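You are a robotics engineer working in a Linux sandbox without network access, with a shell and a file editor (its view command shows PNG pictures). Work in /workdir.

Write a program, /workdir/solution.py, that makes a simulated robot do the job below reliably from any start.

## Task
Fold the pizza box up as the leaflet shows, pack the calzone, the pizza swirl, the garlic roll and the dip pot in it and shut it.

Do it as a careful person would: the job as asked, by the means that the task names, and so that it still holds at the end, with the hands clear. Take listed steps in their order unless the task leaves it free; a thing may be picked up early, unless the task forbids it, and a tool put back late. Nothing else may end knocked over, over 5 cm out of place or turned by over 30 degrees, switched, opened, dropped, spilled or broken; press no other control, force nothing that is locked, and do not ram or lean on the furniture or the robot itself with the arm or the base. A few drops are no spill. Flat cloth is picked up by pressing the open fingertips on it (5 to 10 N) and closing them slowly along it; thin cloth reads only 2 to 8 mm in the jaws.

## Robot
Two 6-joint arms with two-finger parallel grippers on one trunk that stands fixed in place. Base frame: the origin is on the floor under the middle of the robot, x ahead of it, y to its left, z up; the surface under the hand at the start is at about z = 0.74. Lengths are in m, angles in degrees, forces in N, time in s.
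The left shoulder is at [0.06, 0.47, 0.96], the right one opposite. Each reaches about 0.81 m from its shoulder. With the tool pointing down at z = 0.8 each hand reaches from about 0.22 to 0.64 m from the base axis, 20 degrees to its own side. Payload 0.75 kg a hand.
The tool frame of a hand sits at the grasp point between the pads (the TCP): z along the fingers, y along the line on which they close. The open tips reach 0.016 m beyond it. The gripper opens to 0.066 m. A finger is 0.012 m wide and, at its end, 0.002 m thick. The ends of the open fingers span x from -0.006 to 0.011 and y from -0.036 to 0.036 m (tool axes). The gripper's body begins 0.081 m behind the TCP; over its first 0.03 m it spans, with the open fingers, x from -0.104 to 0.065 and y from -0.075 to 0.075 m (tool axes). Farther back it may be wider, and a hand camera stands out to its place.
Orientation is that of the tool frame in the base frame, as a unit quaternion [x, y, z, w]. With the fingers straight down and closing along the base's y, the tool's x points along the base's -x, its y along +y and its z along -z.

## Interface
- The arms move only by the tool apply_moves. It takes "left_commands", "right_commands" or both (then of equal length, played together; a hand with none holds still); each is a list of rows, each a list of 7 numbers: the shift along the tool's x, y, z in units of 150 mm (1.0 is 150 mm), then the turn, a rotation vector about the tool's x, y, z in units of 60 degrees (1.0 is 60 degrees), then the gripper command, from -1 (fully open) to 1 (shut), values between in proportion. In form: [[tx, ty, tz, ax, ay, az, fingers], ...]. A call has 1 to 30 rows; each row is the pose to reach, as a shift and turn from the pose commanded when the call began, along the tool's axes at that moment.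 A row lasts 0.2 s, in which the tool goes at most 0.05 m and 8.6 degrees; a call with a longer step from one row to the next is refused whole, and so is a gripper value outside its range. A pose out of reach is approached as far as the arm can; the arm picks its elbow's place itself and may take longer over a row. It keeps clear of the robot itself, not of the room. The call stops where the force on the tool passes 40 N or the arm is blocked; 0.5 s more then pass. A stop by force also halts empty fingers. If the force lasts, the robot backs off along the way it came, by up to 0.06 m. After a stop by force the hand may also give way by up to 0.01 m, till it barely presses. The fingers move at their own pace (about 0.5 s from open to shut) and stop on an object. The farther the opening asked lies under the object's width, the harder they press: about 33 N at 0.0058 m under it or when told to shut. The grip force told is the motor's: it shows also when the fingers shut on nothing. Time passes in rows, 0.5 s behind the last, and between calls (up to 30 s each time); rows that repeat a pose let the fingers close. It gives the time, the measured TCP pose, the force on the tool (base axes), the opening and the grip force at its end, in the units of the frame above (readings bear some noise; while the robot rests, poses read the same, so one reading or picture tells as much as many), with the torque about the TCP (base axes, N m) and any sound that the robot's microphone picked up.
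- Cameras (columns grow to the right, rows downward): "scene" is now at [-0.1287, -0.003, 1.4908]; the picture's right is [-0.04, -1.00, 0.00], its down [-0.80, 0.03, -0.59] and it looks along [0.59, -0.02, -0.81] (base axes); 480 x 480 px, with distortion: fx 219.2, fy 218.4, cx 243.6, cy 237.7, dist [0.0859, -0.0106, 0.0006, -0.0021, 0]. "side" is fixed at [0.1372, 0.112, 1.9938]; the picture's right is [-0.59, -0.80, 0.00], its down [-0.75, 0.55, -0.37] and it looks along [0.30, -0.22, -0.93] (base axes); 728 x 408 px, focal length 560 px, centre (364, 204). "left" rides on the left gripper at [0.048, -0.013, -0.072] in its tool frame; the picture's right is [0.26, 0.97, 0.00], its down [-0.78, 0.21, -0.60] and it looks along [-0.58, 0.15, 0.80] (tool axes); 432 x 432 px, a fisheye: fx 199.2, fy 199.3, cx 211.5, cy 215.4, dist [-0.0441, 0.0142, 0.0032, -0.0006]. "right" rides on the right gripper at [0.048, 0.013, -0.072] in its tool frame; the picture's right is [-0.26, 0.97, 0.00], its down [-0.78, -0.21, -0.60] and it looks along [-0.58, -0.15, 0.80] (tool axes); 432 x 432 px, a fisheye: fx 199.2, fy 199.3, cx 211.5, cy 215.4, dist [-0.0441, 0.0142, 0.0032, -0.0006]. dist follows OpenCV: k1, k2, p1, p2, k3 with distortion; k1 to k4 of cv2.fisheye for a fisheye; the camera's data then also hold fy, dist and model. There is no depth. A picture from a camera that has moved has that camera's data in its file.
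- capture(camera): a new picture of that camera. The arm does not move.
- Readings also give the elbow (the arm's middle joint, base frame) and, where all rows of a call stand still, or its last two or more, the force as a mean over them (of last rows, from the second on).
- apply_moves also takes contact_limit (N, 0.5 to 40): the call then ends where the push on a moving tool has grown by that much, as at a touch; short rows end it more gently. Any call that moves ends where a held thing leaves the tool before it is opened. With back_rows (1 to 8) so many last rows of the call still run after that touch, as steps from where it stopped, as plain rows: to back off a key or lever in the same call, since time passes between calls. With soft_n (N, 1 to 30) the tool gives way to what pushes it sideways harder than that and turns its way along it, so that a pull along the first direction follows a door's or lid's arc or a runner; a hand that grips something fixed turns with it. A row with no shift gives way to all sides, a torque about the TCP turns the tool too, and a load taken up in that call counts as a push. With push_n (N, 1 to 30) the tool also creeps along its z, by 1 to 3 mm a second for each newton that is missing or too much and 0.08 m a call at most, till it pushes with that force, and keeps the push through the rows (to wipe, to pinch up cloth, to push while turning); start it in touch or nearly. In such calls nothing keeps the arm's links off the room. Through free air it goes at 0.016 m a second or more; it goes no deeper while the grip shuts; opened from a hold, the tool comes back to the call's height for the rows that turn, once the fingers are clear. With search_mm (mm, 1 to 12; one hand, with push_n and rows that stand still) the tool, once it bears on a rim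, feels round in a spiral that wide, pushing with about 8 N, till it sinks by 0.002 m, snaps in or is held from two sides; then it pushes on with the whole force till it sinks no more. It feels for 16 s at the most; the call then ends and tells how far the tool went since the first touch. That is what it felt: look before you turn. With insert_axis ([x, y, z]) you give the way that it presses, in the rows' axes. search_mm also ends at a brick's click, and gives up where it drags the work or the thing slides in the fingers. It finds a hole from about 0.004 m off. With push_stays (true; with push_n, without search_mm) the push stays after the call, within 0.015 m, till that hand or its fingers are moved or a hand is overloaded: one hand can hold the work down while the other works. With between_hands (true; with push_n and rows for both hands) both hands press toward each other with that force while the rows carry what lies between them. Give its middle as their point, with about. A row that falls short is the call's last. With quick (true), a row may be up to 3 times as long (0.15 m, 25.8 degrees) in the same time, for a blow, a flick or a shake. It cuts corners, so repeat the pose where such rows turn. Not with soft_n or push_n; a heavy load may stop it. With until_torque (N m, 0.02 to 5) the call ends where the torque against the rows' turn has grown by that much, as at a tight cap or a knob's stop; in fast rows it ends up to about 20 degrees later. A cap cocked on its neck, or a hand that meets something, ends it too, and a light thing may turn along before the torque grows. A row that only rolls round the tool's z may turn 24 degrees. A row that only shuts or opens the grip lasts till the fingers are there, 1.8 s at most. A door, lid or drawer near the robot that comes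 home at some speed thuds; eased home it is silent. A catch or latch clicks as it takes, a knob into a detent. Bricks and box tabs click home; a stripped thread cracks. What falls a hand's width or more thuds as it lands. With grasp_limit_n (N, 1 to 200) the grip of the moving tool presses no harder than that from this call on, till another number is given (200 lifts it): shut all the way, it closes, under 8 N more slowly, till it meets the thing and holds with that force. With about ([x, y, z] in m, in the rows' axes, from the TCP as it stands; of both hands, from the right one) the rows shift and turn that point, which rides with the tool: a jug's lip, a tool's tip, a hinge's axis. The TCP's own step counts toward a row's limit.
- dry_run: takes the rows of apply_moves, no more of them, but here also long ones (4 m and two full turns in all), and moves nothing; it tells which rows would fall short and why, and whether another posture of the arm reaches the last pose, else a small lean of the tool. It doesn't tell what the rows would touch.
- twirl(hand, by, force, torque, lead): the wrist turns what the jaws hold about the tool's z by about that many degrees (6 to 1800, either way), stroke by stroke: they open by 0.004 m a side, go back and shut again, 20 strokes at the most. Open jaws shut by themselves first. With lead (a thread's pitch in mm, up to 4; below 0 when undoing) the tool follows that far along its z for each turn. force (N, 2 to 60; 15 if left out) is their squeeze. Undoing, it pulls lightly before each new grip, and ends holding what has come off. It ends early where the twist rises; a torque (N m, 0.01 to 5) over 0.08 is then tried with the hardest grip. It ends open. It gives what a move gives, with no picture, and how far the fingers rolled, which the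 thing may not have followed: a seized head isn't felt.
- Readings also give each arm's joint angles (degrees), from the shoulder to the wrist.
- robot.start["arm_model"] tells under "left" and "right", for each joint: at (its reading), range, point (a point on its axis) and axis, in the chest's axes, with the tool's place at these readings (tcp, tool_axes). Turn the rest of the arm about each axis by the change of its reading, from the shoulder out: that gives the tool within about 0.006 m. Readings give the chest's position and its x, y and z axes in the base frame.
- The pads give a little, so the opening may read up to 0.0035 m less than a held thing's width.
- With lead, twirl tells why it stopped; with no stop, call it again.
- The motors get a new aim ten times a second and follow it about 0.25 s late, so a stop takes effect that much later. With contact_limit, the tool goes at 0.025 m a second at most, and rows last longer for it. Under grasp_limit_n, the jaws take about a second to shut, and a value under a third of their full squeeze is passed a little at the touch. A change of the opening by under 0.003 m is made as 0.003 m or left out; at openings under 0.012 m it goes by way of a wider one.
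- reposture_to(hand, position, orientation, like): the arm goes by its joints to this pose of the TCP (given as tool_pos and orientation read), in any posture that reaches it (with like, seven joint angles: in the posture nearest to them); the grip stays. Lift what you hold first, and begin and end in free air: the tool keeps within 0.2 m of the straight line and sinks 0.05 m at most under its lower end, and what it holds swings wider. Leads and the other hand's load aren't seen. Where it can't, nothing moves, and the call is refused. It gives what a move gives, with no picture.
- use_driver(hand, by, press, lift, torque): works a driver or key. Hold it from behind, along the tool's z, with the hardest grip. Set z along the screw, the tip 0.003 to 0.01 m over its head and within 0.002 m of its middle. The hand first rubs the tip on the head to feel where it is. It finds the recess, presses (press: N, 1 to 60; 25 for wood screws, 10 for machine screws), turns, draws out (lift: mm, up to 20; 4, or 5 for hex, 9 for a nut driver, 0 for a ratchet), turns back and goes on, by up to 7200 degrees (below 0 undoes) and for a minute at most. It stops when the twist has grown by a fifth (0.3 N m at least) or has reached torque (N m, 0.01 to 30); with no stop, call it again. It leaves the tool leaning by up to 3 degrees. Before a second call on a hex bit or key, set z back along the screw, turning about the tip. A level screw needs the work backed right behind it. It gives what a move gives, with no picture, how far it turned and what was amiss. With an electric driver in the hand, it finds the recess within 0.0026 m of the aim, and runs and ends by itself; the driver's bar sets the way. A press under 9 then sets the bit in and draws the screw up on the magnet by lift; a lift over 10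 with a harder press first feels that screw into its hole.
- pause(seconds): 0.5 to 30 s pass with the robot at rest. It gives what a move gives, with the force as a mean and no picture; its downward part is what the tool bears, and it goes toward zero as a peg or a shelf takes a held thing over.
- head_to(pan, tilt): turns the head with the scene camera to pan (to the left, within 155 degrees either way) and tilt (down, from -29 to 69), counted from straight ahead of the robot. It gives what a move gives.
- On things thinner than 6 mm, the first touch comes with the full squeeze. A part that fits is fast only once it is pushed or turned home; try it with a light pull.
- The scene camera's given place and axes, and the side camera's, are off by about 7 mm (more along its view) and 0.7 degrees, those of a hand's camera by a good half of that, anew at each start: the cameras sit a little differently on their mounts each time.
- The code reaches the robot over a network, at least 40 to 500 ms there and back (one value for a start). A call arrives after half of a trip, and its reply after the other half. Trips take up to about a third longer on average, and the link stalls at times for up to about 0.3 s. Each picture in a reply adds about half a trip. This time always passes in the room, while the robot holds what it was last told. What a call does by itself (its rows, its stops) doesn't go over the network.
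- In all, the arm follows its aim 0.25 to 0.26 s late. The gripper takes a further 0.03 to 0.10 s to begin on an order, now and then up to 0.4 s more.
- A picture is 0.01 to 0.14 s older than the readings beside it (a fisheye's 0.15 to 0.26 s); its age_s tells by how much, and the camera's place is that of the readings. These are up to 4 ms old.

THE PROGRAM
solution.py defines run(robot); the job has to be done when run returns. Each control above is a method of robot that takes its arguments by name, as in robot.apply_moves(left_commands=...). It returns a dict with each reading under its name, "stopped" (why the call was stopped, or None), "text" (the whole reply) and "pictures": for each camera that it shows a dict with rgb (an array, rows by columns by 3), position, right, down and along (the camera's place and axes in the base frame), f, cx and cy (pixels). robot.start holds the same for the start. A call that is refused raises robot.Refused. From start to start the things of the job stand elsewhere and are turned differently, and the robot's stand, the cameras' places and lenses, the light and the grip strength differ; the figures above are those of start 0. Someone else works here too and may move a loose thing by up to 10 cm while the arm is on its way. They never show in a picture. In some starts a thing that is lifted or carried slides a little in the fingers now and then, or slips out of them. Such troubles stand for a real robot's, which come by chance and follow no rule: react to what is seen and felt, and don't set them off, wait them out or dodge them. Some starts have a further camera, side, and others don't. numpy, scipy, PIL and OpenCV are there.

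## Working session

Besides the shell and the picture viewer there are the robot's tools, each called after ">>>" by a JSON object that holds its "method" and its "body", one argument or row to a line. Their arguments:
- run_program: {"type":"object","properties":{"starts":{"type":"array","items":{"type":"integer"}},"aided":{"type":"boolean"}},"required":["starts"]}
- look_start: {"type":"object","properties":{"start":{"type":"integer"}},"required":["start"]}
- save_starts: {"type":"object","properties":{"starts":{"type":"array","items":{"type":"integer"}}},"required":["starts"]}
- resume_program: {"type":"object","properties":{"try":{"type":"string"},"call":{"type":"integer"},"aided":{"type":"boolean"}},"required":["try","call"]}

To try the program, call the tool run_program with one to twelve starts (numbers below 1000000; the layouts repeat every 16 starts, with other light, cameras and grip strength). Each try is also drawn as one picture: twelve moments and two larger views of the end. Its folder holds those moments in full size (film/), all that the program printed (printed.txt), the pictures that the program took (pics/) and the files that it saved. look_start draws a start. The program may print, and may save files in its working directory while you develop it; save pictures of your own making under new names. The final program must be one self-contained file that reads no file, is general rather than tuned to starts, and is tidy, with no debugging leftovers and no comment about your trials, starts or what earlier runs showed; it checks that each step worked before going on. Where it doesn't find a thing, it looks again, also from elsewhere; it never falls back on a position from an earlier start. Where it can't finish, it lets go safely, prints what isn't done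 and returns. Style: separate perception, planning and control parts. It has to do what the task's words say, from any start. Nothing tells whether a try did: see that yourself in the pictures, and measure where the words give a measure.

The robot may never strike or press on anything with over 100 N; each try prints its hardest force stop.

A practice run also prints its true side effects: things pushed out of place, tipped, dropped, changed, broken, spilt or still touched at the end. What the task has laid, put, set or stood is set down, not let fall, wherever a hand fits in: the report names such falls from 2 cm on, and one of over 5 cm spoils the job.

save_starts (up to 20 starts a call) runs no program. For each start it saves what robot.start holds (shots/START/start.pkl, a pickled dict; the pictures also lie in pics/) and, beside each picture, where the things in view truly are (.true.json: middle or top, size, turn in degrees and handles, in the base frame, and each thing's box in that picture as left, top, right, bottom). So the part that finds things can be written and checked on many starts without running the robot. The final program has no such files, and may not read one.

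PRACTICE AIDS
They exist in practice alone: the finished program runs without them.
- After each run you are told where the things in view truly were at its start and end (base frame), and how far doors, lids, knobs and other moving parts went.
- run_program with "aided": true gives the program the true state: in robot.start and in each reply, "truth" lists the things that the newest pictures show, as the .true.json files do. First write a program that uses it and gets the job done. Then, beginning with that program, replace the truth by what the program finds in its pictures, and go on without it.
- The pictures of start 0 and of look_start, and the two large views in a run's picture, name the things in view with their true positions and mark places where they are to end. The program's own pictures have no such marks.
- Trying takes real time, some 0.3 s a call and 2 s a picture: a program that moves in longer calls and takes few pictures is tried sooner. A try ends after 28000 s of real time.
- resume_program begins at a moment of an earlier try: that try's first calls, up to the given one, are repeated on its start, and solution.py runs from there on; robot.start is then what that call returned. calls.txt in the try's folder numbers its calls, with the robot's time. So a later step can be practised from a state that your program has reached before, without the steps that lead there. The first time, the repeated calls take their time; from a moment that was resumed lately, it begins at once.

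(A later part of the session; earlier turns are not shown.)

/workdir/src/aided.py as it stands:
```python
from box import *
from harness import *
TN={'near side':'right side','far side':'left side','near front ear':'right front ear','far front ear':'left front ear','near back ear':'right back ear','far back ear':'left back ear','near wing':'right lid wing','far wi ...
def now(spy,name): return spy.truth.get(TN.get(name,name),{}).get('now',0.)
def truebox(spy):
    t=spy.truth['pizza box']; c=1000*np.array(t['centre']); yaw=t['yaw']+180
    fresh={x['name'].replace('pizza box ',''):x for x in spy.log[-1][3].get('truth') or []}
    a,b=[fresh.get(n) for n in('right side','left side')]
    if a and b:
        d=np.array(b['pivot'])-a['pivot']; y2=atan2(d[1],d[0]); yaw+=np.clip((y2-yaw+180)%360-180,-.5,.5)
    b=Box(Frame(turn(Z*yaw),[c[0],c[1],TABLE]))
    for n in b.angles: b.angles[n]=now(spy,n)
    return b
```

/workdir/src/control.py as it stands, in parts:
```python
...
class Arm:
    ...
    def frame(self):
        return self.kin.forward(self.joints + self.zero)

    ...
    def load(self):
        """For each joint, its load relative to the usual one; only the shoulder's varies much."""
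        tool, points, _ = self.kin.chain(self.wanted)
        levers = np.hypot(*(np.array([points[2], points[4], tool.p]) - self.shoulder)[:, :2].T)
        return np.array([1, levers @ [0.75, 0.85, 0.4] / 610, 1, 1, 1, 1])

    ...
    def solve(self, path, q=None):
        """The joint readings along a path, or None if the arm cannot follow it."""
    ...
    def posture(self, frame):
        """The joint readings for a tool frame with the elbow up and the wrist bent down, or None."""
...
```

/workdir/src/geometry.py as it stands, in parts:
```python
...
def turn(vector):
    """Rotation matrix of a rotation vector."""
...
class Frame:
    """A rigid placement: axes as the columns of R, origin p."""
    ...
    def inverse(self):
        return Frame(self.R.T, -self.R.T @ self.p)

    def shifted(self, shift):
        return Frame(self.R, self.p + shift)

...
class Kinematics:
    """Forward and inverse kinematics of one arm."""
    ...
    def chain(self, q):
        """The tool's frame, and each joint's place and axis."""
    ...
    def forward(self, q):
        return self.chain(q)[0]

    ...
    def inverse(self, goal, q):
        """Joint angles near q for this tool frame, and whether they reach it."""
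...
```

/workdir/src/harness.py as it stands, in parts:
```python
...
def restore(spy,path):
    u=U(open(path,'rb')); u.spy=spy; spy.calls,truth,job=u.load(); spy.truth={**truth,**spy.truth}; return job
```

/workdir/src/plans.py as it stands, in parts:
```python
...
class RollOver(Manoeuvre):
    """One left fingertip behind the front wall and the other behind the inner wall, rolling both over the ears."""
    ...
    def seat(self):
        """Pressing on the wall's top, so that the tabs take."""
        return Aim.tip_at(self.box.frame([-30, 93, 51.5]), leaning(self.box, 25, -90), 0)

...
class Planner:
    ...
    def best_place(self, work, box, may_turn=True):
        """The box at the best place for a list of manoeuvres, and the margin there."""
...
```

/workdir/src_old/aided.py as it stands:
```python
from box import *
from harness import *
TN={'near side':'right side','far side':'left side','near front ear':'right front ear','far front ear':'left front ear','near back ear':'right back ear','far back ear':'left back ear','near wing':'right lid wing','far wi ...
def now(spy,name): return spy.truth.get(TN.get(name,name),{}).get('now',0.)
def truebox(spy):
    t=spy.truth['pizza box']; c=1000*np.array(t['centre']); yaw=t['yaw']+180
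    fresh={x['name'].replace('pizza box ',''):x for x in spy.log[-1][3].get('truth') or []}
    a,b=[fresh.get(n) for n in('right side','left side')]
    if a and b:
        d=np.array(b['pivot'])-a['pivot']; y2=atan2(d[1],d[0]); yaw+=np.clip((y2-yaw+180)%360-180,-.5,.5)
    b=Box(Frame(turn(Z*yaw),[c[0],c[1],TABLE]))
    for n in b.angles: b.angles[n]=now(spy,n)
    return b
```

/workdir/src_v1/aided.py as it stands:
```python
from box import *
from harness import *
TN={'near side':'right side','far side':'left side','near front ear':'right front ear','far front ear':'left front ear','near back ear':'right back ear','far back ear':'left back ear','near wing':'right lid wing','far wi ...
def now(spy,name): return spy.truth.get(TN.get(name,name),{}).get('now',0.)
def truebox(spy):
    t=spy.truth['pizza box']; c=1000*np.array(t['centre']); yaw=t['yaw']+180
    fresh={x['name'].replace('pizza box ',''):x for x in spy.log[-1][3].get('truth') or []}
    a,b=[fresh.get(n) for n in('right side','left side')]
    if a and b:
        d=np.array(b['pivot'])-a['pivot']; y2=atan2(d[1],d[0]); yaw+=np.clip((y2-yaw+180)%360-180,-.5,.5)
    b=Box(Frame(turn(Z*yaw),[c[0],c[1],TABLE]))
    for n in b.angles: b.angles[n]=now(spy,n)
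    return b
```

```bash
cd /workdir; cat > /tmp/d.py <<'E'
import sys,pickle; sys.path.insert(0,'/workdir/src')
from devjob import *
class S: calls=0; truth={}
job,k=restore(S,'/workdir/runs/052_start0/ck_7.pkl'); L=job.left
print(L.zero,L.sag,L.lag, job.right.zero)
plan=RollOver(job.planner.best_place([(RollOver,None)],job.box)[0],0); print(plan.box.place)
for key in plan.KEYS[-4:]:
    a=plan.aim(*key); q=L.posture(a.frame); print(a.frame.p,a.width,q,L.kin.forward(q).p,a.wrench)
a=plan.seat().shifted(Z*8); print(a.frame.p,L.kin.forward(L.posture(a.frame)).p)
E
python /tmp/d.py; grep -h "" runs/036_start9/printed.txt | cut -c1-190 | head -12
```

```text
[ 0.1  0.  -0.2  0.7 -0.6  2.9] [-0.  -1.4 -0.1  1.6 -0.2 -0.7] [[-0.3 -3.  -0.5  1.3 -0.4 -1. ]
 [ 0.2 -1.3  0.3  1.9  0.1 -0.4]] [-0.1  0.2 -0.1 -0.5  0.5  0.6]
[ 360. -120.    0.]
[305.5 -38.5 778.3] 33.032208223080445 [64.1 55.9 53.7 -0.6 71.1 61.2] [307.6 -34.4 778. ] [ 0.   0.  -2.2  0.1 -0.  -0. ]
[305.5 -35.2 770.1] 26.36419215018297 [63.9 56.  55.4 -0.6 69.4 61.1] [307.5 -31.1 769.7] [ 0.  -0.1 -1.4  0.1 -0.   0. ]
[305.5 -32.3 764.6] 20.678107678842014 [63.8 55.9 56.7 -0.6 68.2 60.9] [307.5 -28.2 764.2] [ 0.  -0.2 -0.8  0.1 -0.   0. ]
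[305.5 -26.8 761.7] 9.600000000000012 [63.6 55.  59.1 -0.6 66.7 60.7] [307.4 -22.7 761.4] [ 0.  -0.3 -0.   0.1 -0.   0. ]
[332.5 -20.2 814. ] [332.7 -16.6 812.5]
454 t984 140 l e[-7.5  0.5 -4.1] r[ 0.9 -0.5 -0.9] F[  4 -14   3] w33.0/1 | fS=90 fBE=85 fFE=92 FW=90 WT=98 IW=47 nS=90 fW=6 nBE=85 nFE=90 nW=10 box 354 -161 742 yaw -2 tilt 0
CK a 454
455 t986 (90, 155) l e[-7.1 -0.3 -0.8] r[ 0.9 -0.4 -0.9] F[  4 -15   6] w24.5/4 | fS=90 fBE=85 fFE=91 FW=90 WT=97 IW=59 nS=90 fW=6 nBE=85 nFE=90 nW=10 box 354 -161 741 yaw -2 tilt 0
456 t987 (90, 165) l e[-6.7 -2.1  4.4] r[ 0.3 -0.5 -1. ] F[ 1 -8  8] w22.8/12 | fS=90 fBE=85 fFE=90 FW=89 WT=96 IW=62 nS=90 fW=6 nBE=85 nFE=90 nW=10 box 354 -161 741 yaw -2 tilt 0
457 t989 (90, 180) l e[-6.8 -4.8  7.5] r[-0.5 -0.6 -1.1] F[  2 -13   8] w17.7/21 | fS=90 fBE=85 fFE=90 FW=89 WT=82 IW=85 nS=89 fW=6 nBE=85 nFE=90 nW=10 box 354 -162 741 yaw -2 tilt 0
458 t991 squeeze l e[-6.7 -4.7  7.5] r[-0.4 -0.5 -1.1] F[  2 -12   8] w17.3/21 | fS=90 fBE=85 fFE=90 FW=89 WT=81 IW=86 nS=89 fW=6 nBE=85 nFE=90 nW=10 box 354 -162 741 yaw -2 tilt 0
459 t994 wait l e[-5.8 -1.   6.8] r[ 0.4 -0.5 -1.1] F[ 0 -6  8] w8.2/28 | fS=90 fBE=85 fFE=90 FW=90 WT=72 IW=108 nS=88 fW=6 nBE=85 nFE=90 nW=10 box 355 -162 741 yaw -2 tilt 0
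460 t998 wait l e[-5.8 -1.   6.8] r[ 0.4 -0.5 -1.1] F[-8 13  9] w8.2/28 | fS=90 fBE=85 fFE=90 FW=90 WT=72 IW=108 nS=88 fW=6 nBE=85 nFE=90 nW=10 box 355 -162 741 yaw -2 tilt 0
461 t1002 wait l e[-5.7 -1.1  6.8] r[ 0.4 -0.4 -1.1] F[-7 10  9] w8.2/28 | fS=90 fBE=85 fFE=90 FW=90 WT=72 IW=108 nS=88 fW=6 nBE=85 nFE=90 nW=10 box 355 -162 741 yaw -2 tilt 0
462 t1006 wait l e[-5.6 -1.1  6.8] r[ 0.4 -0.4 -1.1] F[-6  9  9] w8.2/28 | fS=90 fBE=85 fFE=90 FW=90 WT=72 IW=108 nS=88 fW=6 nBE=85 nFE=90 nW=10 box 355 -162 741 yaw -2 tilt 0
CK b 464
465 t1008 open l e[ 0.5  4.3 -0.3] r[ 0.7 -0.4 -0.4] F[ 0 -2  3] w30.3/0 | fS=90 fBE=85 fFE=90 FW=90 WT=75 IW=104 nS=89 fW=6 nBE=85 nFE=90 nW=10 box 355 -162 741 yaw -2 tilt 0
```

```bash
cd /workdir; cat > dev/lagdata.py <<'E'
import sys,pickle; sys.path.insert(0,'/workdir/src')
from harness import *
from control import *
def rd(r,h): return Frame(Rotation.from_quat(r[h+'_orientation']).as_matrix(),1000*np.array(r[h+'_tool_pos']))
def data(run):
    log=pickle.load(open(f'/workdir/runs/{run}/log.pkl','rb')); st=pickle.load(open(f'/workdir/shots/{int(run.split("start")[1])%16}/start.pkl','rb'))
    out={}
    for h in('left','right'):
        kin=Kinematics(st['arm_model'][h],Frame(p=1000*np.array(st['chest position']))); C=None; rows=[]
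        for c,n,k,r in log:
            if h+'_tool_pos' not in r: continue
            q=kin.inverse(rd(r,h),np.array(r[h+'_joint angles'])[Kinematics.JOINTS])[0]
            if C is None: C=rd(r,h); qc=q; qa=q
            if h+'_commands' in k:
                run_=np.zeros(6); q0=qc
                for w in np.array(k[h+'_commands']):
                    qn=kin.inverse(C@Frame(turn(60*w[3:6]),150*w[:3]),qc)[0]; d=qn-qc; run_=np.where(d*run_<-1e-6,0,run_)+d; qc=qn
                C=C@Frame(turn(60*w[3:6]),150*w[:3])
                if r.get('stopped'): C=rd(r,h); qc=q
                else: rows.append((c,rd(r,h).p[2]-740,r[h+'_finger_force'],q,qc-q,run_,np.array(r[h+'_ft_force']),len(k[h+'_commands'])))
        out[h]=(kin,rows)
    return out
def torques(kin,q):
    t,p,a=kin.chain(q); g=-Z
    def tq(pt,n): v=np.einsum('ij,ij->i',np.cross((pt-p)/1000,g),a); v[n:]=0; return v
    return np.array([tq((p[1]+p[2])/2,2),tq((p[2]+p[4])/2,4),tq(t([0,0,-100]),6),tq(t([-100,0,-100]),6)-tq(t([0,0,-100]),6)])
if __name__=='__main__':
  np.set_printoptions(precision=2)
  for run in sys.argv[1:]:
    for h,(kin,rows) in data(run).items():
        rows=[r for r in rows if r[1]>95 and r[2]<3]
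        print(run,h,len(rows))
        for j in range(6):
            R=[r for r in rows if abs(r[5][j])>1.5]
            if len(R)<8: continue
            T=np.array([torques(kin,r[3])[:,j] for r in R]); s=np.array([np.sign(r[5][j]) for r in R]); e=np.array([r[4][j] for r in R])
            G=T[:,:3]@[0.8,0.7,0.9]; A=np.c_[np.ones(len(R)),G,T[:,3],s,s*np.abs(G)]
            x=np.linalg.solve(A.T@A+1e-4*np.eye(5),A.T@e); print('   j%d n%d const %.2f G %.1f cam %.1f fric %.2f +%.1f|G|  (G %.2f..%.2f) rms %.2f raw %.2f'%(j+1,len(R),*x,G.min(),G.max(),np.std(e-A@x),np.std(e)))
E
python dev/lagdata.py 052_start0 052_start10
```

```text
052_start0 left 25
   j1 n21 const -0.33 G 0.0 cam 0.0 fric 0.39 +0.0|G|  (G 0.00..0.00) rms 0.41 raw 0.54
   j2 n24 const 0.38 G -2.4 cam 0.1 fric -0.50 +1.8|G|  (G 0.30..0.92) rms 0.18 raw 1.06
   j3 n24 const -0.54 G 0.3 cam 2.7 fric -1.71 +5.6|G|  (G 0.36..0.41) rms 0.28 raw 0.53
   j4 n20 const 1.39 G -1.6 cam 0.9 fric 0.52 +-0.0|G|  (G -0.06..0.03) rms 0.44 raw 0.65
   j5 n25 const -0.12 G -4.8 cam 2.6 fric 0.24 +-5.1|G|  (G -0.01..0.05) rms 0.25 raw 0.38
   j6 n20 const -0.92 G -0.5 cam 0.8 fric 0.51 +-0.4|G|  (G -0.00..0.00) rms 0.46 raw 0.69
052_start0 right 85
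   j1 n53 const 0.03 G 0.0 cam 0.0 fric 0.15 +0.0|G|  (G 0.00..0.00) rms 0.29 raw 0.32
   j2 n78 const 0.74 G -1.4 cam -0.4 fric 0.09 +0.9|G|  (G 0.30..0.89) rms 0.23 raw 0.62
   j3 n65 const -1.10 G 2.5 cam -1.9 fric 0.00 +1.7|G|  (G 0.27..0.38) rms 0.44 raw 0.69
   j4 n38 const -0.05 G -1.2 cam 1.2 fric 0.08 +-3.9|G|  (G -0.03..0.05) rms 0.58 raw 0.59
   j5 n77 const 0.33 G 11.3 cam 1.1 fric 0.11 +12.9|G|  (G -0.04..0.04) rms 0.41 raw 0.46
   j6 n57 const 0.01 G -0.4 cam -6.5 fric 0.51 +-0.6|G|  (G -0.00..0.00) rms 0.51 raw 0.69
052_start10 left 13
   j1 n13 const 0.05 G 0.0 cam 0.0 fric 0.02 +0.0|G|  (G 0.00..0.00) rms 0.27 raw 0.27
   j2 n13 const 0.99 G -1.4 cam 0.8 fric 1.14 +-0.6|G|  (G 0.32..0.91) rms 0.18 raw 0.56
   j3 n12 const 1.39 G -3.9 cam -4.7 fric 0.59 +-0.7|G|  (G 0.36..0.42) rms 0.36 raw 0.49
   j4 n10 const 0.17 G 1.6 cam 7.1 fric 0.96 +-30.3|G|  (G -0.05..0.03) rms 0.38 raw 0.63
   j5 n13 const -0.09 G -1.8 cam 3.3 fric 0.32 +-1.2|G|  (G -0.00..0.07) rms 0.20 raw 0.43
   j6 n11 const 0.29 G 0.1 cam 1.1 fric -0.15 +0.1|G|  (G -0.00..0.00) rms 0.32 raw 0.34
052_start10 right 25
   j1 n19 const 0.08 G 0.0 cam 0.0 fric 0.08 +0.0|G|  (G 0.00..0.00) rms 0.28 raw 0.29
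   j2 n25 const 0.06 G -0.7 cam 0.7 fric 0.04 +1.0|G|  (G 0.28..0.72) rms 0.18 raw 0.52
   j3 n23 const 0.83 G -2.7 cam -1.0 fric 0.66 +-0.8|G|  (G 0.28..0.38) rms 0.26 raw 0.46
   j4 n15 const -0.23 G 5.8 cam 3.9 fric 0.13 +-4.9|G|  (G -0.03..0.04) rms 0.32 raw 0.41
   j5 n24 const -0.02 G -1.2 cam 0.2 fric 0.18 +1.2|G|  (G -0.03..0.02) rms 0.27 raw 0.33
   j6 n19 const 0.15 G 0.0 cam 8.0 fric 0.08 +-0.0|G|  (G -0.00..0.00) rms 0.41 raw 0.45
```

```bash
cd /workdir; wc -l src/*.py; ls dev runs | head -120; cat solution.py
```

```text
   13 src/aided.py
   92 src/box.py
   79 src/calib.py
  203 src/control.py
   44 src/devjob.py
    1 src/food.py
  131 src/geometry.py
   39 src/harness.py
  479 src/job.py
  443 src/plans.py
  101 src/room.py
  237 src/vision.py
 1862 total
dev:
__pycache__
camlib.py
flatfit.py
kin.py
lagdata.py
lib.py
lib0.py
log.py
model.py
mont.py

runs:
002_start0
003_start2
004_start2
005_start2
006_start2
007_start0
008_start9
009_start2
010_start2
011_start2
012_start2
013_start2
014_start11
014_start3
014_start9
015_start3
015_start9
016_start9
017_start9
018_start9
019_start9
020_start9
021_start9
022_start9
023_start9
024_start9
025_start9
026_start9
027_start9
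028_start9
029_start9
030_start9
031_start9
032_start9
033_start9
034_start9
035_start9
036_start9
037_start9
038_start9
039_start9
040_start9
041_start9
042_start9
043_start9
044_start9
045_start9
046_start9
047_start9
048_start9
049_start0
049_start13
049_start3
049_start9
050_start0
050_start10
050_start13
050_start14
050_start3
050_start9
051_start9
052_start0
052_start10
052_start9
import sys; sys.path.insert(0,'/workdir/src')
from devjob import *
def run(robot): drive(robot)
```

```bash
cd /workdir; cat src/geometry.py src/box.py
```

```text
import math
from dataclasses import dataclass, field, replace
from functools import partial

import cv2
import numpy as np
from scipy.spatial.transform import Rotation

# ---------------------------------------------------------------------------
# Geometry. Lengths are in millimetres, angles in degrees, forces in newtons.
# ---------------------------------------------------------------------------

X, Y, Z = np.eye(3)
TABLE = 740.0


class Failure(Exception):
    """A step that could not be completed."""


def sin(angle):
    return math.sin(math.radians(angle))


def cos(angle):
    return math.cos(math.radians(angle))


def atan2(y, x):
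    return math.degrees(math.atan2(y, x))


def norm(vector):
    return float(np.linalg.norm(vector))


def unit(vector):
    return np.asarray(vector, float) / norm(vector)


def turn(vector):
    """Rotation matrix of a rotation vector."""
    angle = math.sqrt(vector[0] ** 2 + vector[1] ** 2 + vector[2] ** 2)
    if angle < 1e-12:
        return np.eye(3)
    x, y, z = vector[0] / angle, vector[1] / angle, vector[2] / angle
    cross = np.array([[0, -z, y], [z, 0, -x], [-y, x, 0]])
    return np.eye(3) + sin(angle) * cross + (1 - cos(angle)) * cross @ cross


def turn_vector(matrix):
    return Rotation.from_matrix(matrix).as_rotvec(degrees=True)


class Frame:
    """A rigid placement: axes as the columns of R, origin p."""

    def __init__(self, R=None, p=None):
        self.R = np.eye(3) if R is None else np.asarray(R, float)
        self.p = np.zeros(3) if p is None else np.asarray(p, float)

    def __matmul__(self, other):
        return Frame(self.R @ other.R, self.R @ other.p + self.p)

    def __call__(self, points):
        return np.asarray(points, float) @ self.R.T + self.p

    def inverse(self):
        return Frame(self.R.T, -self.R.T @ self.p)

    def shifted(self, shift):
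        return Frame(self.R, self.p + shift)

    @staticmethod
    def about(point, vector):
        R = turn(vector)
        return Frame(R, point - R @ point)


UPPER_ARM, FOREARM, WRIST = 306.0, 300.0, 200.0


def link_slopes(away):
    """The slopes in radians of the upper arm and the forearm, for wrists at these offsets from the shoulder."""
    distance = np.linalg.norm(away, axis=-1)
    return [np.arcsin(away[..., 2] / distance)
            + sign * np.arccos(np.clip((distance ** 2 + own ** 2 - other ** 2) / (2 * own * distance), -1, 1))
            for sign, own, other in ((1, UPPER_ARM, FOREARM), (-1, FOREARM, UPPER_ARM))]


class Kinematics:
    """Forward and inverse kinematics of one arm."""

    JOINTS = [0, 1, 3, 4, 5, 6]

    def __init__(self, model, chest):
        self.at = np.array(model["at"])[self.JOINTS]
        self.limits = np.array(model["range"])[self.JOINTS]
        self.points = chest(1000 * np.array(model["point"])[self.JOINTS])
        self.axes = np.array([unit(a) for a in np.array(model["axis"])[self.JOINTS]]) @ chest.R.T
        axes = Rotation.from_matrix(np.array(model["tool_axes"]).T).as_matrix()
        self.tool = chest @ Frame(axes, 1000 * np.array(model["tcp"]))

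    def chain(self, q):
        """The tool's frame, and each joint's place and axis."""
        frame, points, axes = Frame(), [], []
        for point, axis, angle in zip(self.points, self.axes, q - self.at):
            points.append(frame(point))
            axes.append(frame.R @ axis)
            frame = frame @ Frame.about(point, axis * angle)
        return frame @ self.tool, np.array(points), np.array(axes)

    def forward(self, q):
        return self.chain(q)[0]

    def jacobian(self, q):
        """The tool's frame and its change per radian of each joint (metres, radians)."""
        tool, points, axes = self.chain(q)
        return tool, np.vstack([np.cross(axes, (tool.p - points) / 1000).T, axes.T])

    def inverse(self, goal, q):
        """Joint angles near q for this tool frame, and whether they reach it."""
        for _ in range(40):
            tool, J = self.jacobian(q)
            error = np.r_[(goal.p - tool.p) / 1000, np.radians(turn_vector(goal.R @ tool.R.T))]
            if norm(error) < 2e-6:
                break
            step = np.linalg.solve(J.T @ J + 1e-6 * np.eye(6), J.T @ error)
            step *= min(1, 0.3 / np.abs(step).max())
            q = np.clip(q + np.degrees(step), *self.limits.T)
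        return q, norm(error) < 5e-4
from geometry import *

# ---------------------------------------------------------------------------
# The box. Its frame has its origin on the table under the middle of the base,
# x towards the far side wall and y towards the front wall.
# ---------------------------------------------------------------------------

CARD = 3.0
SPRING_BACK = 17.0


def mirrored(outline):
    return [(-x, y) for x, y in outline][::-1]


def symmetric(half):
    return half + mirrored(half)


@dataclass
class Panel:
    """A panel of the flat blank: where it hinges, which way and how far it extends, its outline."""

    parent: str | None
    hinge: tuple
    outward: tuple
    length: float
    outline: list


def blank_panels():
    side = [(91.5, -93), (139.6, -93), (139.6, 93), (91.5, 93)]
    front_ear = [(94.3, 93), (138.2, 93), (138.2, 133), (128, 152), (94.3, 152)]
    back_ear = [(94.3, -147), (128, -147), (138.2, -129), (138.2, -93), (94.3, -93)]
    wing = [(86.2, -321), (126, -306), (126, -193), (120, -178), (112, -166), (103, -156.5), (94, -151), (86.2, -149)]
    inner = [(87.5, 151.3), (87, 198.5), (67, 198.5), (66, 201.2), (35, 201.2), (34, 198.5)]
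    panels = {
        "base": Panel(None, (0, 0), (1, 0), 0, symmetric([(91.5, -96.5), (91.5, 96.5)])),
        "front wall": Panel("base", (0, 96.5), (0, 1), 48.2, symmetric([(92.5, 96.5), (92.5, 144.7)])),
        "wall top": Panel("front wall", (0, 144.7), (0, 1), 6.6, symmetric([(89, 144.7), (89, 151.3)])),
        "inner wall": Panel("wall top", (0, 151.3), (0, 1), 47.2, symmetric(inner)),
        "back wall": Panel("base", (0, -96.5), (0, -1), 47.5, symmetric([(91.5, -144), (91.5, -96.5)])),
        "lid": Panel("back wall", (0, -144), (0, -1), 184, symmetric([(86.2, -328), (86.2, -144)])),
        "flap": Panel("lid", (0, -328), (0, -1), 39, symmetric([(69, -367), (81, -328)])),
    }
    for end, s, shape in (("far", 1, list), ("near", -1, mirrored)):
        panels[f"{end} side"] = Panel("base", (s * 91.5, 0), (s, 0), 48.1, shape(side))
        panels[f"{end} front ear"] = Panel(f"{end} side", (s * 116, 93), (0, 1), 59, shape(front_ear))
        panels[f"{end} back ear"] = Panel(f"{end} side", (s * 116, -93), (0, -1), 54, shape(back_ear))
        panels[f"{end} wing"] = Panel("lid", (s * 86.2, -250), (s, 0), 39.8, shape(wing))
    return panels


PANELS = blank_panels()


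@dataclass
class Box:
    """Where the box is and how far each crease is folded."""

    frame: Frame
    angles: dict = field(default_factory=lambda: {name: 0.0 for name in PANELS if name != "base"})

    def placements(self):
        """For each panel, the frame that carries points of the flat blank to their present places."""
        frames = {"base": self.frame}
        for name, panel in PANELS.items():
            if panel.parent:
                axis = np.array([panel.outward[1], -panel.outward[0], 0.0])
                frames[name] = frames[panel.parent] @ Frame.about(np.array([*panel.hinge, CARD / 2]), axis * self.angles[name])
        return frames

    def crease(self, name):
        """Frame in the middle of a crease: x along the unfolded panel, z off its parent's inner face."""
        panel = PANELS[name]
        outward = np.array([*panel.outward, 0.0])
        local = Frame(np.c_[outward, np.cross(Z, outward), Z], [*panel.hinge, CARD / 2])
        return self.placements()[panel.parent] @ local

    def folded(self, **angles):
        return Box(self.frame, {**self.angles, **{name.replace("_", " "): a for name, a in angles.items()}})

    @property
    def yaw(self):
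        return atan2(self.frame.R[1, 0], self.frame.R[0, 0])

    @property
    def place(self):
        return np.array([*self.frame.p[:2], self.yaw])

    def at(self, place):
        return Box(Frame(turn(Z * place[2]), [*place[:2], TABLE]), self.angles)
```

```bash
cd /workdir; cat src/plans.py
```

```text
from room import *

# ---------------------------------------------------------------------------
# Planning: the tool's poses in each manoeuvre
# ---------------------------------------------------------------------------

OPEN = 66.0
DOWN = np.diag([-1.0, 1.0, -1.0])
CREASE_MOMENT = 140.0
HAND = np.array([(x, y, z) for x in (-28, 28) for y in (-75, 75) for z in (-81, -125)]
                + [(-104, y, z) for y in (-22, 22) for z in (-81, -125)]
                + [(65, y, z) for y in (-20, 20) for z in (-60, -100)]
                + [(x, y, -225) for x in (-40, 40) for y in (-40, 40)], float)


def fingertip(side=0, width=0.0):
    """The end of a finger's inner face in the tool frame; side 0 is between the two."""
    return np.array([2.5, side * width / 2, 16.0])


@dataclass
class Aim:
    """A tool frame, a jaw opening, and the wrench to exert there (about the TCP, N and N m)."""

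    frame: Frame
    width: float
    wrench: np.ndarray = field(default_factory=lambda: np.zeros(6))

    @staticmethod
    def tip_at(point, R, width, side=0, force=(0, 0, 0)):
        return Aim(Frame(R, point - R @ fingertip(side, width)), width).pushing(force, point)

    def pushing(self, force, point=None):
        lever = self.frame.R @ fingertip() if point is None else point - self.frame.p
        return replace(self, wrench=self.wrench + np.r_[force, np.cross(lever / 1000, force)])

    def shifted(self, shift):
        return Aim(self.frame.shifted(shift), self.width)

    def backed(self, distance):
        return self.shifted(-distance * self.frame.R[:, 2])

    def opened(self, width):
        return Aim(self.frame, width)

    def hull(self):
        fingers = [(2.5, side * (self.width / 2 + out), z) for side in (-1, 1) for out, z in ((2, 16), (30, -45))]
        return self.frame(np.r_[fingers, HAND])

    def way_to(self, other, step, swing):
        shift, vector = other.frame.p - self.frame.p, turn_vector(other.frame.R @ self.frame.R.T)
        count = max(1, math.ceil(norm(shift) / step), math.ceil(norm(vector) / swing))
        return [Aim(Frame(turn(vector * s) @ self.frame.R, self.frame.p + shift * s),
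                    self.width + (other.width - self.width) * s,
                    self.wrench + (other.wrench - self.wrench) * s)
                for s in np.arange(1, count + 1) / count]


def pointing(z, y):
    """Tool axes with the fingers along z, closing along y."""
    z = unit(z)
    y = unit(y - z * (y @ z))
    return np.c_[np.cross(y, z), y, z]


def leaning(box, tilt, roll=0.0):
    """The tool leaning towards the box's front; unrolled, it closes across the box with its camera below."""
    return box.frame.R @ turn(-X * tilt) @ pointing(-Z, X) @ turn(Z * roll)


class Manoeuvre:
    """The poses of one piece of work on a box; `option` is one of the ways in which it can be done."""

    OPTIONS = (0,)

    def __init__(self, box, option, name=None):
        self.box, self.option, self.name = box, option, name

    def poses(self):
        """The aims that the left and the right arm pass through."""
        return [], []

    def footing(self):
        """Points that need the table under them."""
        return []

    def states(self):
        """The shapes that the box takes on the table."""
        return [self.box]


class Slide(Manoeuvre):
    """Both open fingertips of the right hand on the base, to drag the blank."""

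    def aim(self, press=0.0):
        return Aim.tip_at(self.box.frame([0, -10, CARD]), leaning(self.box, 0, 180), OPEN, force=-Z * press)

    def hover(self):
        return self.aim().shifted(Z * 100)

    def poses(self):
        return [], [self.aim()]


class Straddle(Manoeuvre):
    """The right hand astride a crease, slanted along it: the inner finger on the parent panel's side."""

    OPTIONS = (0, 10, -10, 20, -20)

    def __init__(self, box, option, name, along=0.0):
        super().__init__(box, option, name)
        self.crease, self.length = box.crease(name) @ Frame(p=Y * along), PANELS[name].length
        self.outer = 1 if name.startswith("near") else -1

    def orientation(self, lean):
        return self.crease.R @ turn(-Y * lean) @ turn(-X * self.option) @ pointing(-Z, self.outer * X)

    def standing(self, inside, lean, width, height=0.0, press=0.0, push=0.0, share=0.0):
        """The inner fingertip on the parent panel; the outer one pushes inward and bears a share of the press."""
        point = self.crease([-inside, 0, CARD / 2 + height])
        aim = Aim.tip_at(point, self.orientation(lean), width, -self.outer, -Z * press * (1 - share))
        return aim.pushing(-push * self.crease.R[:, 0] - Z * press * share, aim.frame(fingertip(self.outer, width)))

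    def on_flap(self, angle, radius, lean, width, side, press=0.0):
        """One fingertip on its face of the flap (side 1 is the outer one)."""
        point = self.crease(turn(-Y * angle) @ [radius, 0, -side * CARD / 2])
        return Aim.tip_at(point, self.orientation(lean), width, side * self.outer, -Z * press)

    def gripping(self, angle, depth, lean=None, press=0.0):
        """The flap between the jaws; where the tool leans less than the flap, the jaws part just enough."""
        lean = angle - 90 if lean is None else lean
        gap = (depth + 5) * sin(angle - 90 - lean)
        aim = self.on_flap(angle, self.length - depth, lean, CARD + gap, 1, press)
        return aim if gap > 1 else replace(aim, width=0)

    def hover(self):
        return self.standing(18, 0, OPEN, 100)

    def poses(self):
        return [], [self.gripping(90, 20)]


class Handle(Straddle):
    """The grip by which the box is lifted: on the near side, level with its centre of gravity."""

    OPTIONS = (20,)

    def __init__(self, box, option, name):
        super().__init__(box, option, name, 58)


class Lever(Straddle):
    """Prising a flap off the table."""

    def poses(self):
        return [], [self.hover(), self.standing(18, 0, OPEN), self.standing(18, 16, 60), self.standing(18, 33, 50)]

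    def footing(self):
        return [self.crease([-18, 0, 0]), self.crease([self.length + 2, 0, 0])]


class Overfold(Straddle):
    """Folding a flap far enough past upright for it to spring back to upright."""

    DEPTH, GOAL = 14.0, 146.0

    def way(self):
        return [self.gripping(angle, self.DEPTH, min(angle - 90, 50), 15 * ((angle - 85) / (self.GOAL - 85)) ** 2)
                for angle in np.linspace(90, self.GOAL, 12)]

    def poses(self):
        return [], [self.hover(), self.gripping(80, self.DEPTH)] + self.way()[1::2]

    def footing(self):
        return [self.crease([10, 0, 0])]


class Ear(Manoeuvre):
    """The upright right hand on both faces of an ear, while the left one holds the blank down."""

    def __init__(self, box, option, name):
        super().__init__(box, option, name)
        crease = box.crease(name)
        self.up = np.sign(crease.R[2, 1])
        self.hinge, self.out = crease([0, self.up * 8.5, 0]), unit(crease.R[:, 0] * [1, 1, 0])
        self.goal = 163.0 if "front" in name else 175.0
        self.anchor = box.frame([-72 if name == "far front ear" else 72, 185, CARD])

    def aim(self, angle, width, roll=0.0, press=0.0):
        along = turn(-Z * self.up * angle) @ self.out
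        R = turn(-Z * self.up * roll) @ pointing(-Z, np.cross(along, Z))
        return Aim.tip_at(self.hinge + along * (PANELS[self.name].length - 17), R, width, force=-Z * press)

    def hold(self):
        return Aim.tip_at(self.anchor, leaning(self.box, 28), 0)

    def poses(self):
        return [self.hold()], [self.aim(angle, 0) for angle in (-40, 0, 45, 90, 135, self.goal)]

    def footing(self):
        return [self.anchor]


class RollOver(Manoeuvre):
    """One left fingertip behind the front wall and the other behind the inner wall, rolling both over the ears."""

    ACROSS = -57.0
    LIFT = 95.0
    KEYS = [(45, 14, 30, 50, 0), (60, 14, 32, 52, 20), (75, 14, 32, 52, 50), (90, 16, 32, 50, 55), (90, 45, 32, 50, 50),
            (90, 70, 32, 42), (90, 90, 33, 25), (90, 105, 34, 10), (90, 120, 35, 0), (90, 140, 37, 0),
            (90, 155, 40, 0), (90, 165, 43, 0), (90, 180, 44, 0)]

    def aim(self, wall, top, radius, tilt, width=None, share=1.0):
        """Without a given width, the jaws open just so far that the outer finger backs the front wall."""
        first = min(max(top / 2, top - 10), 90)
        at = self.box.folded(front_wall=wall, wall_top=first, inner_wall=top - first).placements()
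        inner, hinge = at["inner wall"]([self.ACROSS, 151.3 + radius, 0]), at["front wall"]([self.ACROSS, 96.5, 0])
        R = leaning(self.box, tilt, -90)
        side = -int(np.sign(R[:, 1] @ self.box.frame.R[:, 1]))
        across, normal = -side * R[:, 1], at["front wall"].R[:, 2]
        push = at["inner wall"].R[:, 2] * CREASE_MOMENT / (radius + 3) * share
        if width is not None:
            return Aim.tip_at(inner, R, width, side, push)
        width = (hinge - inner) @ normal / (across @ normal)
        lever = norm(inner + across * width - hinge) if tilt > 91 - wall else 46
        lack = CREASE_MOMENT * share - np.cross(inner - hinge, push) @ self.box.frame.R[:, 0]
        return Aim.tip_at(inner, R, width, side, push).pushing(normal * max(lack, 0) / lever,
                                                               hinge + at["front wall"].R[:, 1] * lever)

    def entry(self):
        """The shut fingers on their way under the front of the lifted box."""
        return [Aim.tip_at(self.box.frame([self.ACROSS, along, height]), leaning(self.box, 48, -90), 0)
                for along, height in ((245, 85), (212, 72), (183, 68), (163, 67))]

    def handle(self):
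        return Handle(self.box, 20, "near side")

    def seat(self):
        """Pressing on the wall's top, so that the tabs take."""
        return Aim.tip_at(self.box.frame([-30, 93, 51.5]), leaning(self.box, 25, -90), 0)

    def poses(self):
        return self.entry() + [self.aim(*key) for key in self.KEYS[::2]] + [self.seat()], [self.handle().gripping(90, 22)]

    def states(self):
        return [self.box.folded(front_wall=45)]


class LidLift(Manoeuvre):
    """The right hand on the flap, creasing the back wall, the lid and the flap, while the left one holds the base."""

    DEPTH = 18.0
    KEYS = [(0, 0, 70), (30, 8, 50), (60, 8, 25), (91, 8, 5), (91, 38, -15), (88, 22, 0), (60, 16, 45), (35, 5, 129), (46, 15, 76)]
    DWELL = (KEYS[4], KEYS[7])

    def aim(self, wall, lid, flap):
        return Straddle(self.box.folded(back_wall=wall, lid=lid), 0, "flap").gripping(flap, self.DEPTH)

    def hold(self):
        return Aim.tip_at(self.box.frame([-30, 20, CARD]), leaning(self.box, 38, -90), 0)

    def poses(self):
        return [self.hold()], [self.aim(*key) for key in self.KEYS]


class Closing(Manoeuvre):
    """The right hand pushes the lid over and then backs the box; the left one tucks the flap in."""

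    TUCK = [(70, 80), (71, 92), (72, 102), (73, 112), (77, 112), (80, 110)]

    def hold(self):
        return Aim.tip_at(self.box.frame([-35, 93, 51.5]), leaning(self.box, 38, -90), 0)

    def hover(self):
        return self.hold().backed(90)

    def on_lid(self, wall, lid):
        point = self.box.folded(back_wall=wall, lid=lid).placements()["lid"]([20, -239, 0])
        return Aim.tip_at(point, self.box.frame.R @ turn(X * np.interp(wall, [40, 90], [65, 55])) @ DOWN, 0)

    def backstop(self, gap, rise=0.0):
        return Aim.tip_at(self.box.frame([-15, -98 - gap, 40 + rise]), self.box.frame.R @ turn(X * 50) @ DOWN, 0)

    def corner(self, lid, flap, tilt=None, width=None):
        """One left fingertip on the lid and the other on the flap, or else with the given tilt and opening."""
        at = self.box.folded(back_wall=90, lid=lid, flap=flap).placements()
        upper = at["lid"]([-15, -295, 0])
        if tilt is None:
            span = (at["flap"]([-15, -350, 0]) - upper) @ self.box.frame.R
            tilt, width = atan2(-span[2], span[1]), norm(span)
        R = leaning(self.box, tilt, -90)
        return Aim.tip_at(upper, R, width, int(np.sign(-R[:, 1] @ self.box.frame.R[:, 1])))

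    def poses(self):
        left = [self.hold(), self.corner(69, 74, 8, 62).shifted(Z * 40), self.corner(73, 112), self.corner(90, 90, 8, 62)]
        return left, [self.on_lid(*key) for key in ((42, 14), (65, 14), (90, 14), (90, 68))] + [self.backstop(1), self.backstop(30, 40)]


class Packing(Manoeuvre):
    """The left hand setting the food down; each slot has its place in the box, the tool's heading and its tilt."""

    SLOTS = {"calzone": (40, 26, 0, 20), "pizza swirl": (-38, 38, 10, 20),
             "garlic roll": (-38, -32, 15, 33), "dip pot": (32, -50, 15, 33)}

    def aim(self, food, height, width, tilt=None):
        across, along, heading, most = self.SLOTS[food]
        R = turn(Z * heading) @ leaning(self.box, most if tilt is None else tilt)
        return Aim(Frame(R, self.box.frame([across, along, CARD + height])), width)

    def hover(self):
        return Aim.tip_at(self.box.frame([0, 70, 130]), leaning(self.box, 10), OPEN)

    def poses(self):
        return [self.aim(food, height, 56) for food in self.SLOTS for height in (18, 90)], []


class Picking:
    """The left hand round a piece of food, tilted as it will be in the box, or more if it lies far away."""

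    def __init__(self, arm, food, place):
        self.place, self.height = place, 18.0
        away = place.p - arm.shoulder
        self.heading = atan2(away[1], away[0])
        if food == "calzone":
            self.heading += (atan2(place.R[1, 0], place.R[0, 0]) - self.heading + 90) % 180 - 90
        for self.tilt in range(Packing.SLOTS[food][3], 48, 2):
            if norm(self.aim().backed(WRIST).frame.p - arm.shoulder) < 575:
                break

    def aim(self):
        return Aim(Frame(turn(Z * self.heading) @ turn(-Y * self.tilt) @ DOWN, self.place.p + Z * self.height), OPEN)

    def hover(self):
        return self.aim().backed(70).shifted(Z * 20)


# ---------------------------------------------------------------------------
# Planning: where on the table a manoeuvre is done
# ---------------------------------------------------------------------------


class Planner:
    """Rates places for the box, given as rows of x, y and yaw, by the least margin in millimetres that they leave."""

    AMPLE = 25.0

    def __init__(self, room, shoulders):
        self.room, self.shoulders = room, shoulders

    @staticmethod
    def carried(points, places, anchored=True):
        """Points of a box at the origin, for the box at each place."""
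        points, angle = np.reshape(points, (-1, 3)), np.radians(places[:, 2:])
        x = np.cos(angle) * points[:, 0] - np.sin(angle) * points[:, 1] + places[:, :1] * anchored
        y = np.sin(angle) * points[:, 0] + np.cos(angle) * points[:, 1] + places[:, 1:2] * anchored
        return np.stack([x, y, np.broadcast_to(points[:, 2], x.shape)], -1)

    @staticmethod
    def reach(shoulder, wrists, fingers, jaws):
        """The margin to the stretched and the folded arm and to the wrist's limits; `jaws` is None if they may flip."""
        def dot(a, b):
            return (a * b).sum(-1)

        def angle(a, b, axis):
            return np.abs(np.degrees(np.arctan2(dot(np.cross(a, b), axis), dot(a, b))))

        away = wrists - shoulder
        level, distance = np.hypot(away[..., 0], away[..., 1]), np.linalg.norm(away, axis=-1)
        slope = link_slopes(away)[1]
        forearm = away * [1, 1, 0] * (np.cos(slope) / level)[..., None] + Z * np.sin(slope)[..., None]
        bend, pitch = np.degrees(np.arccos(np.clip(dot(forearm, fingers), -1, 1))), np.cross(forearm, fingers)
        margins = [585 - distance, distance - 230, 3 * (bend - 7), 3 * (126 - bend), 150 - angle(np.cross(Z, away), pitch, forearm)]
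        return np.minimum.reduce(margins + ([] if jaws is None else [2 * (170 - angle(pitch, jaws, fingers))]))

    def parts(self, manoeuvre, places):
        corners = [frame(np.c_[PANELS[name].outline, np.zeros(len(PANELS[name].outline))])
                   for box in manoeuvre.states() for name, frame in box.placements().items()]
        footing = manoeuvre.footing() + [manoeuvre.box.frame([x, y, 0]) for x in (-70, 70) for y in (-140, 70)]
        parts = [self.room.clearance(self.carried(np.vstack(corners), places)) + 5, self.room.support(self.carried(footing, places)) + 10]
        for shoulder, aims in zip(self.shoulders, manoeuvre.poses()):
            if aims:
                parts.append(self.room.clearance(self.carried([aim.hull() for aim in aims], places)) + 5)
                fingers, jaws = (self.carried([aim.frame.R[:, i] for aim in aims], places, False) for i in (2, 1))
                wrists = self.carried([aim.backed(WRIST).frame.p for aim in aims], places)
                parts.append(self.reach(shoulder, wrists, fingers, None if isinstance(manoeuvre, Ear) else jaws))
        return np.array([part.min(1) for part in parts])

    def margins(self, kind, name, box, places):
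        """For each option of a kind of manoeuvre, the margin at each place."""
        origin = replace(box, frame=Frame(p=Z * TABLE))
        return np.array([self.parts(kind(origin, option, name), places).min(0) for option in kind.OPTIONS])

    def rate(self, work, box, places):
        return np.min([self.margins(kind, name, box, places).max(0) for kind, name in work], 0)

    def manoeuvre(self, kind, name, box):
        """The manoeuvre for the box where it is, with the first option that leaves ample margin, or the best."""
        margins = self.margins(kind, name, box, box.place[None])[:, 0]
        return kind(box, kind.OPTIONS[np.minimum(margins, self.AMPLE).argmax()], name)

    def best_place(self, work, box, may_turn=True):
        """The box at the best place for a list of manoeuvres, and the margin there."""
        yaws = np.arange(-36, 37, 6) if may_turn else [box.yaw]
        places = np.stack(np.meshgrid(np.arange(240, 501, 20), np.arange(-380, -39, 20), yaws), -1).reshape(-1, 3)
        for steps in ([7, 7, 2 * may_turn], None):
            margins = self.rate(work, box, places)
            merit = np.minimum(margins, 1.8 * self.AMPLE) - np.linalg.norm((places - box.place) * [1, 1, 3], axis=1) / 25
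            best = merit.argmax()
            if steps:
                places = places[best] + steps * np.stack(np.meshgrid(*[np.arange(-2, 3)] * 3), -1).reshape(-1, 3)
        return box.at(places[best]), margins[best]

    def headroom(self, aims, box):
        """For each aim, how far the hand stays from the room and above the box."""
        hulls, frames = np.array([aim.hull() for aim in aims]), box.placements()
        rim = np.vstack([frames[name](Edges.POINT[Edges.PANEL == name][::3]) for name in PANELS])
        apart = hulls[:, :, None] - rim
        over = np.maximum(np.hypot(apart[..., 0], apart[..., 1]) - 35, apart[..., 2]).min(-1)
        return np.minimum(over, self.room.clearance(hulls)).min(-1)


def calibration_poses(arm, blank, room, count=10):
    """Tool frames from which a hand's camera sees the blank, in postures as unlike each other as can be."""
    random, found = np.random.default_rng(1), []
    along, lean = ((-220, 60), (-30, 30)) if arm.name == "right" else ((-40, 100), (-50, 5))
    for _ in range(20000):
        target = blank.frame([random.uniform(-30, 30), random.uniform(*along), 0])
        R = turn(X * random.uniform(*lean)) @ turn(Y * random.uniform(-30, 25)) @ turn(Z * random.uniform(-150, 150)) @ DOWN
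        sight = R @ arm.seat.R[:, 2]
        aim = Aim(Frame(R, target + sight / sight[2] * random.uniform(200, 260) - R @ arm.seat.p), OPEN)
        if (sight[2] < -0.6 and aim.hull()[:, 2].min() > TABLE + 105 and room.clearance(aim.hull()).min() > 60
                and 270 < norm(aim.backed(WRIST).frame.p - arm.shoulder) < 560):
            q = arm.posture(aim.frame)
            if q is not None and 18 < q[4] < 115 and abs(q[3]) < 90 and abs(q[5]) < 160:
                found.append((q, aim))
        if len(found) == 120:
            break
    if len(found) < count:
        raise Failure(f"the {arm.name} hand cannot look at the blank")
    postures, chosen = np.array([q for q, _ in found]) / [15, 15, 20, 25, 20, 60], [0]
    while len(chosen) < count:
        chosen.append(int(np.linalg.norm(postures[:, None] - postures[chosen], axis=2).min(1).argmax()))
    return [found[i][1] for i in sorted(chosen, key=lambda i: postures[i, 5])]
```

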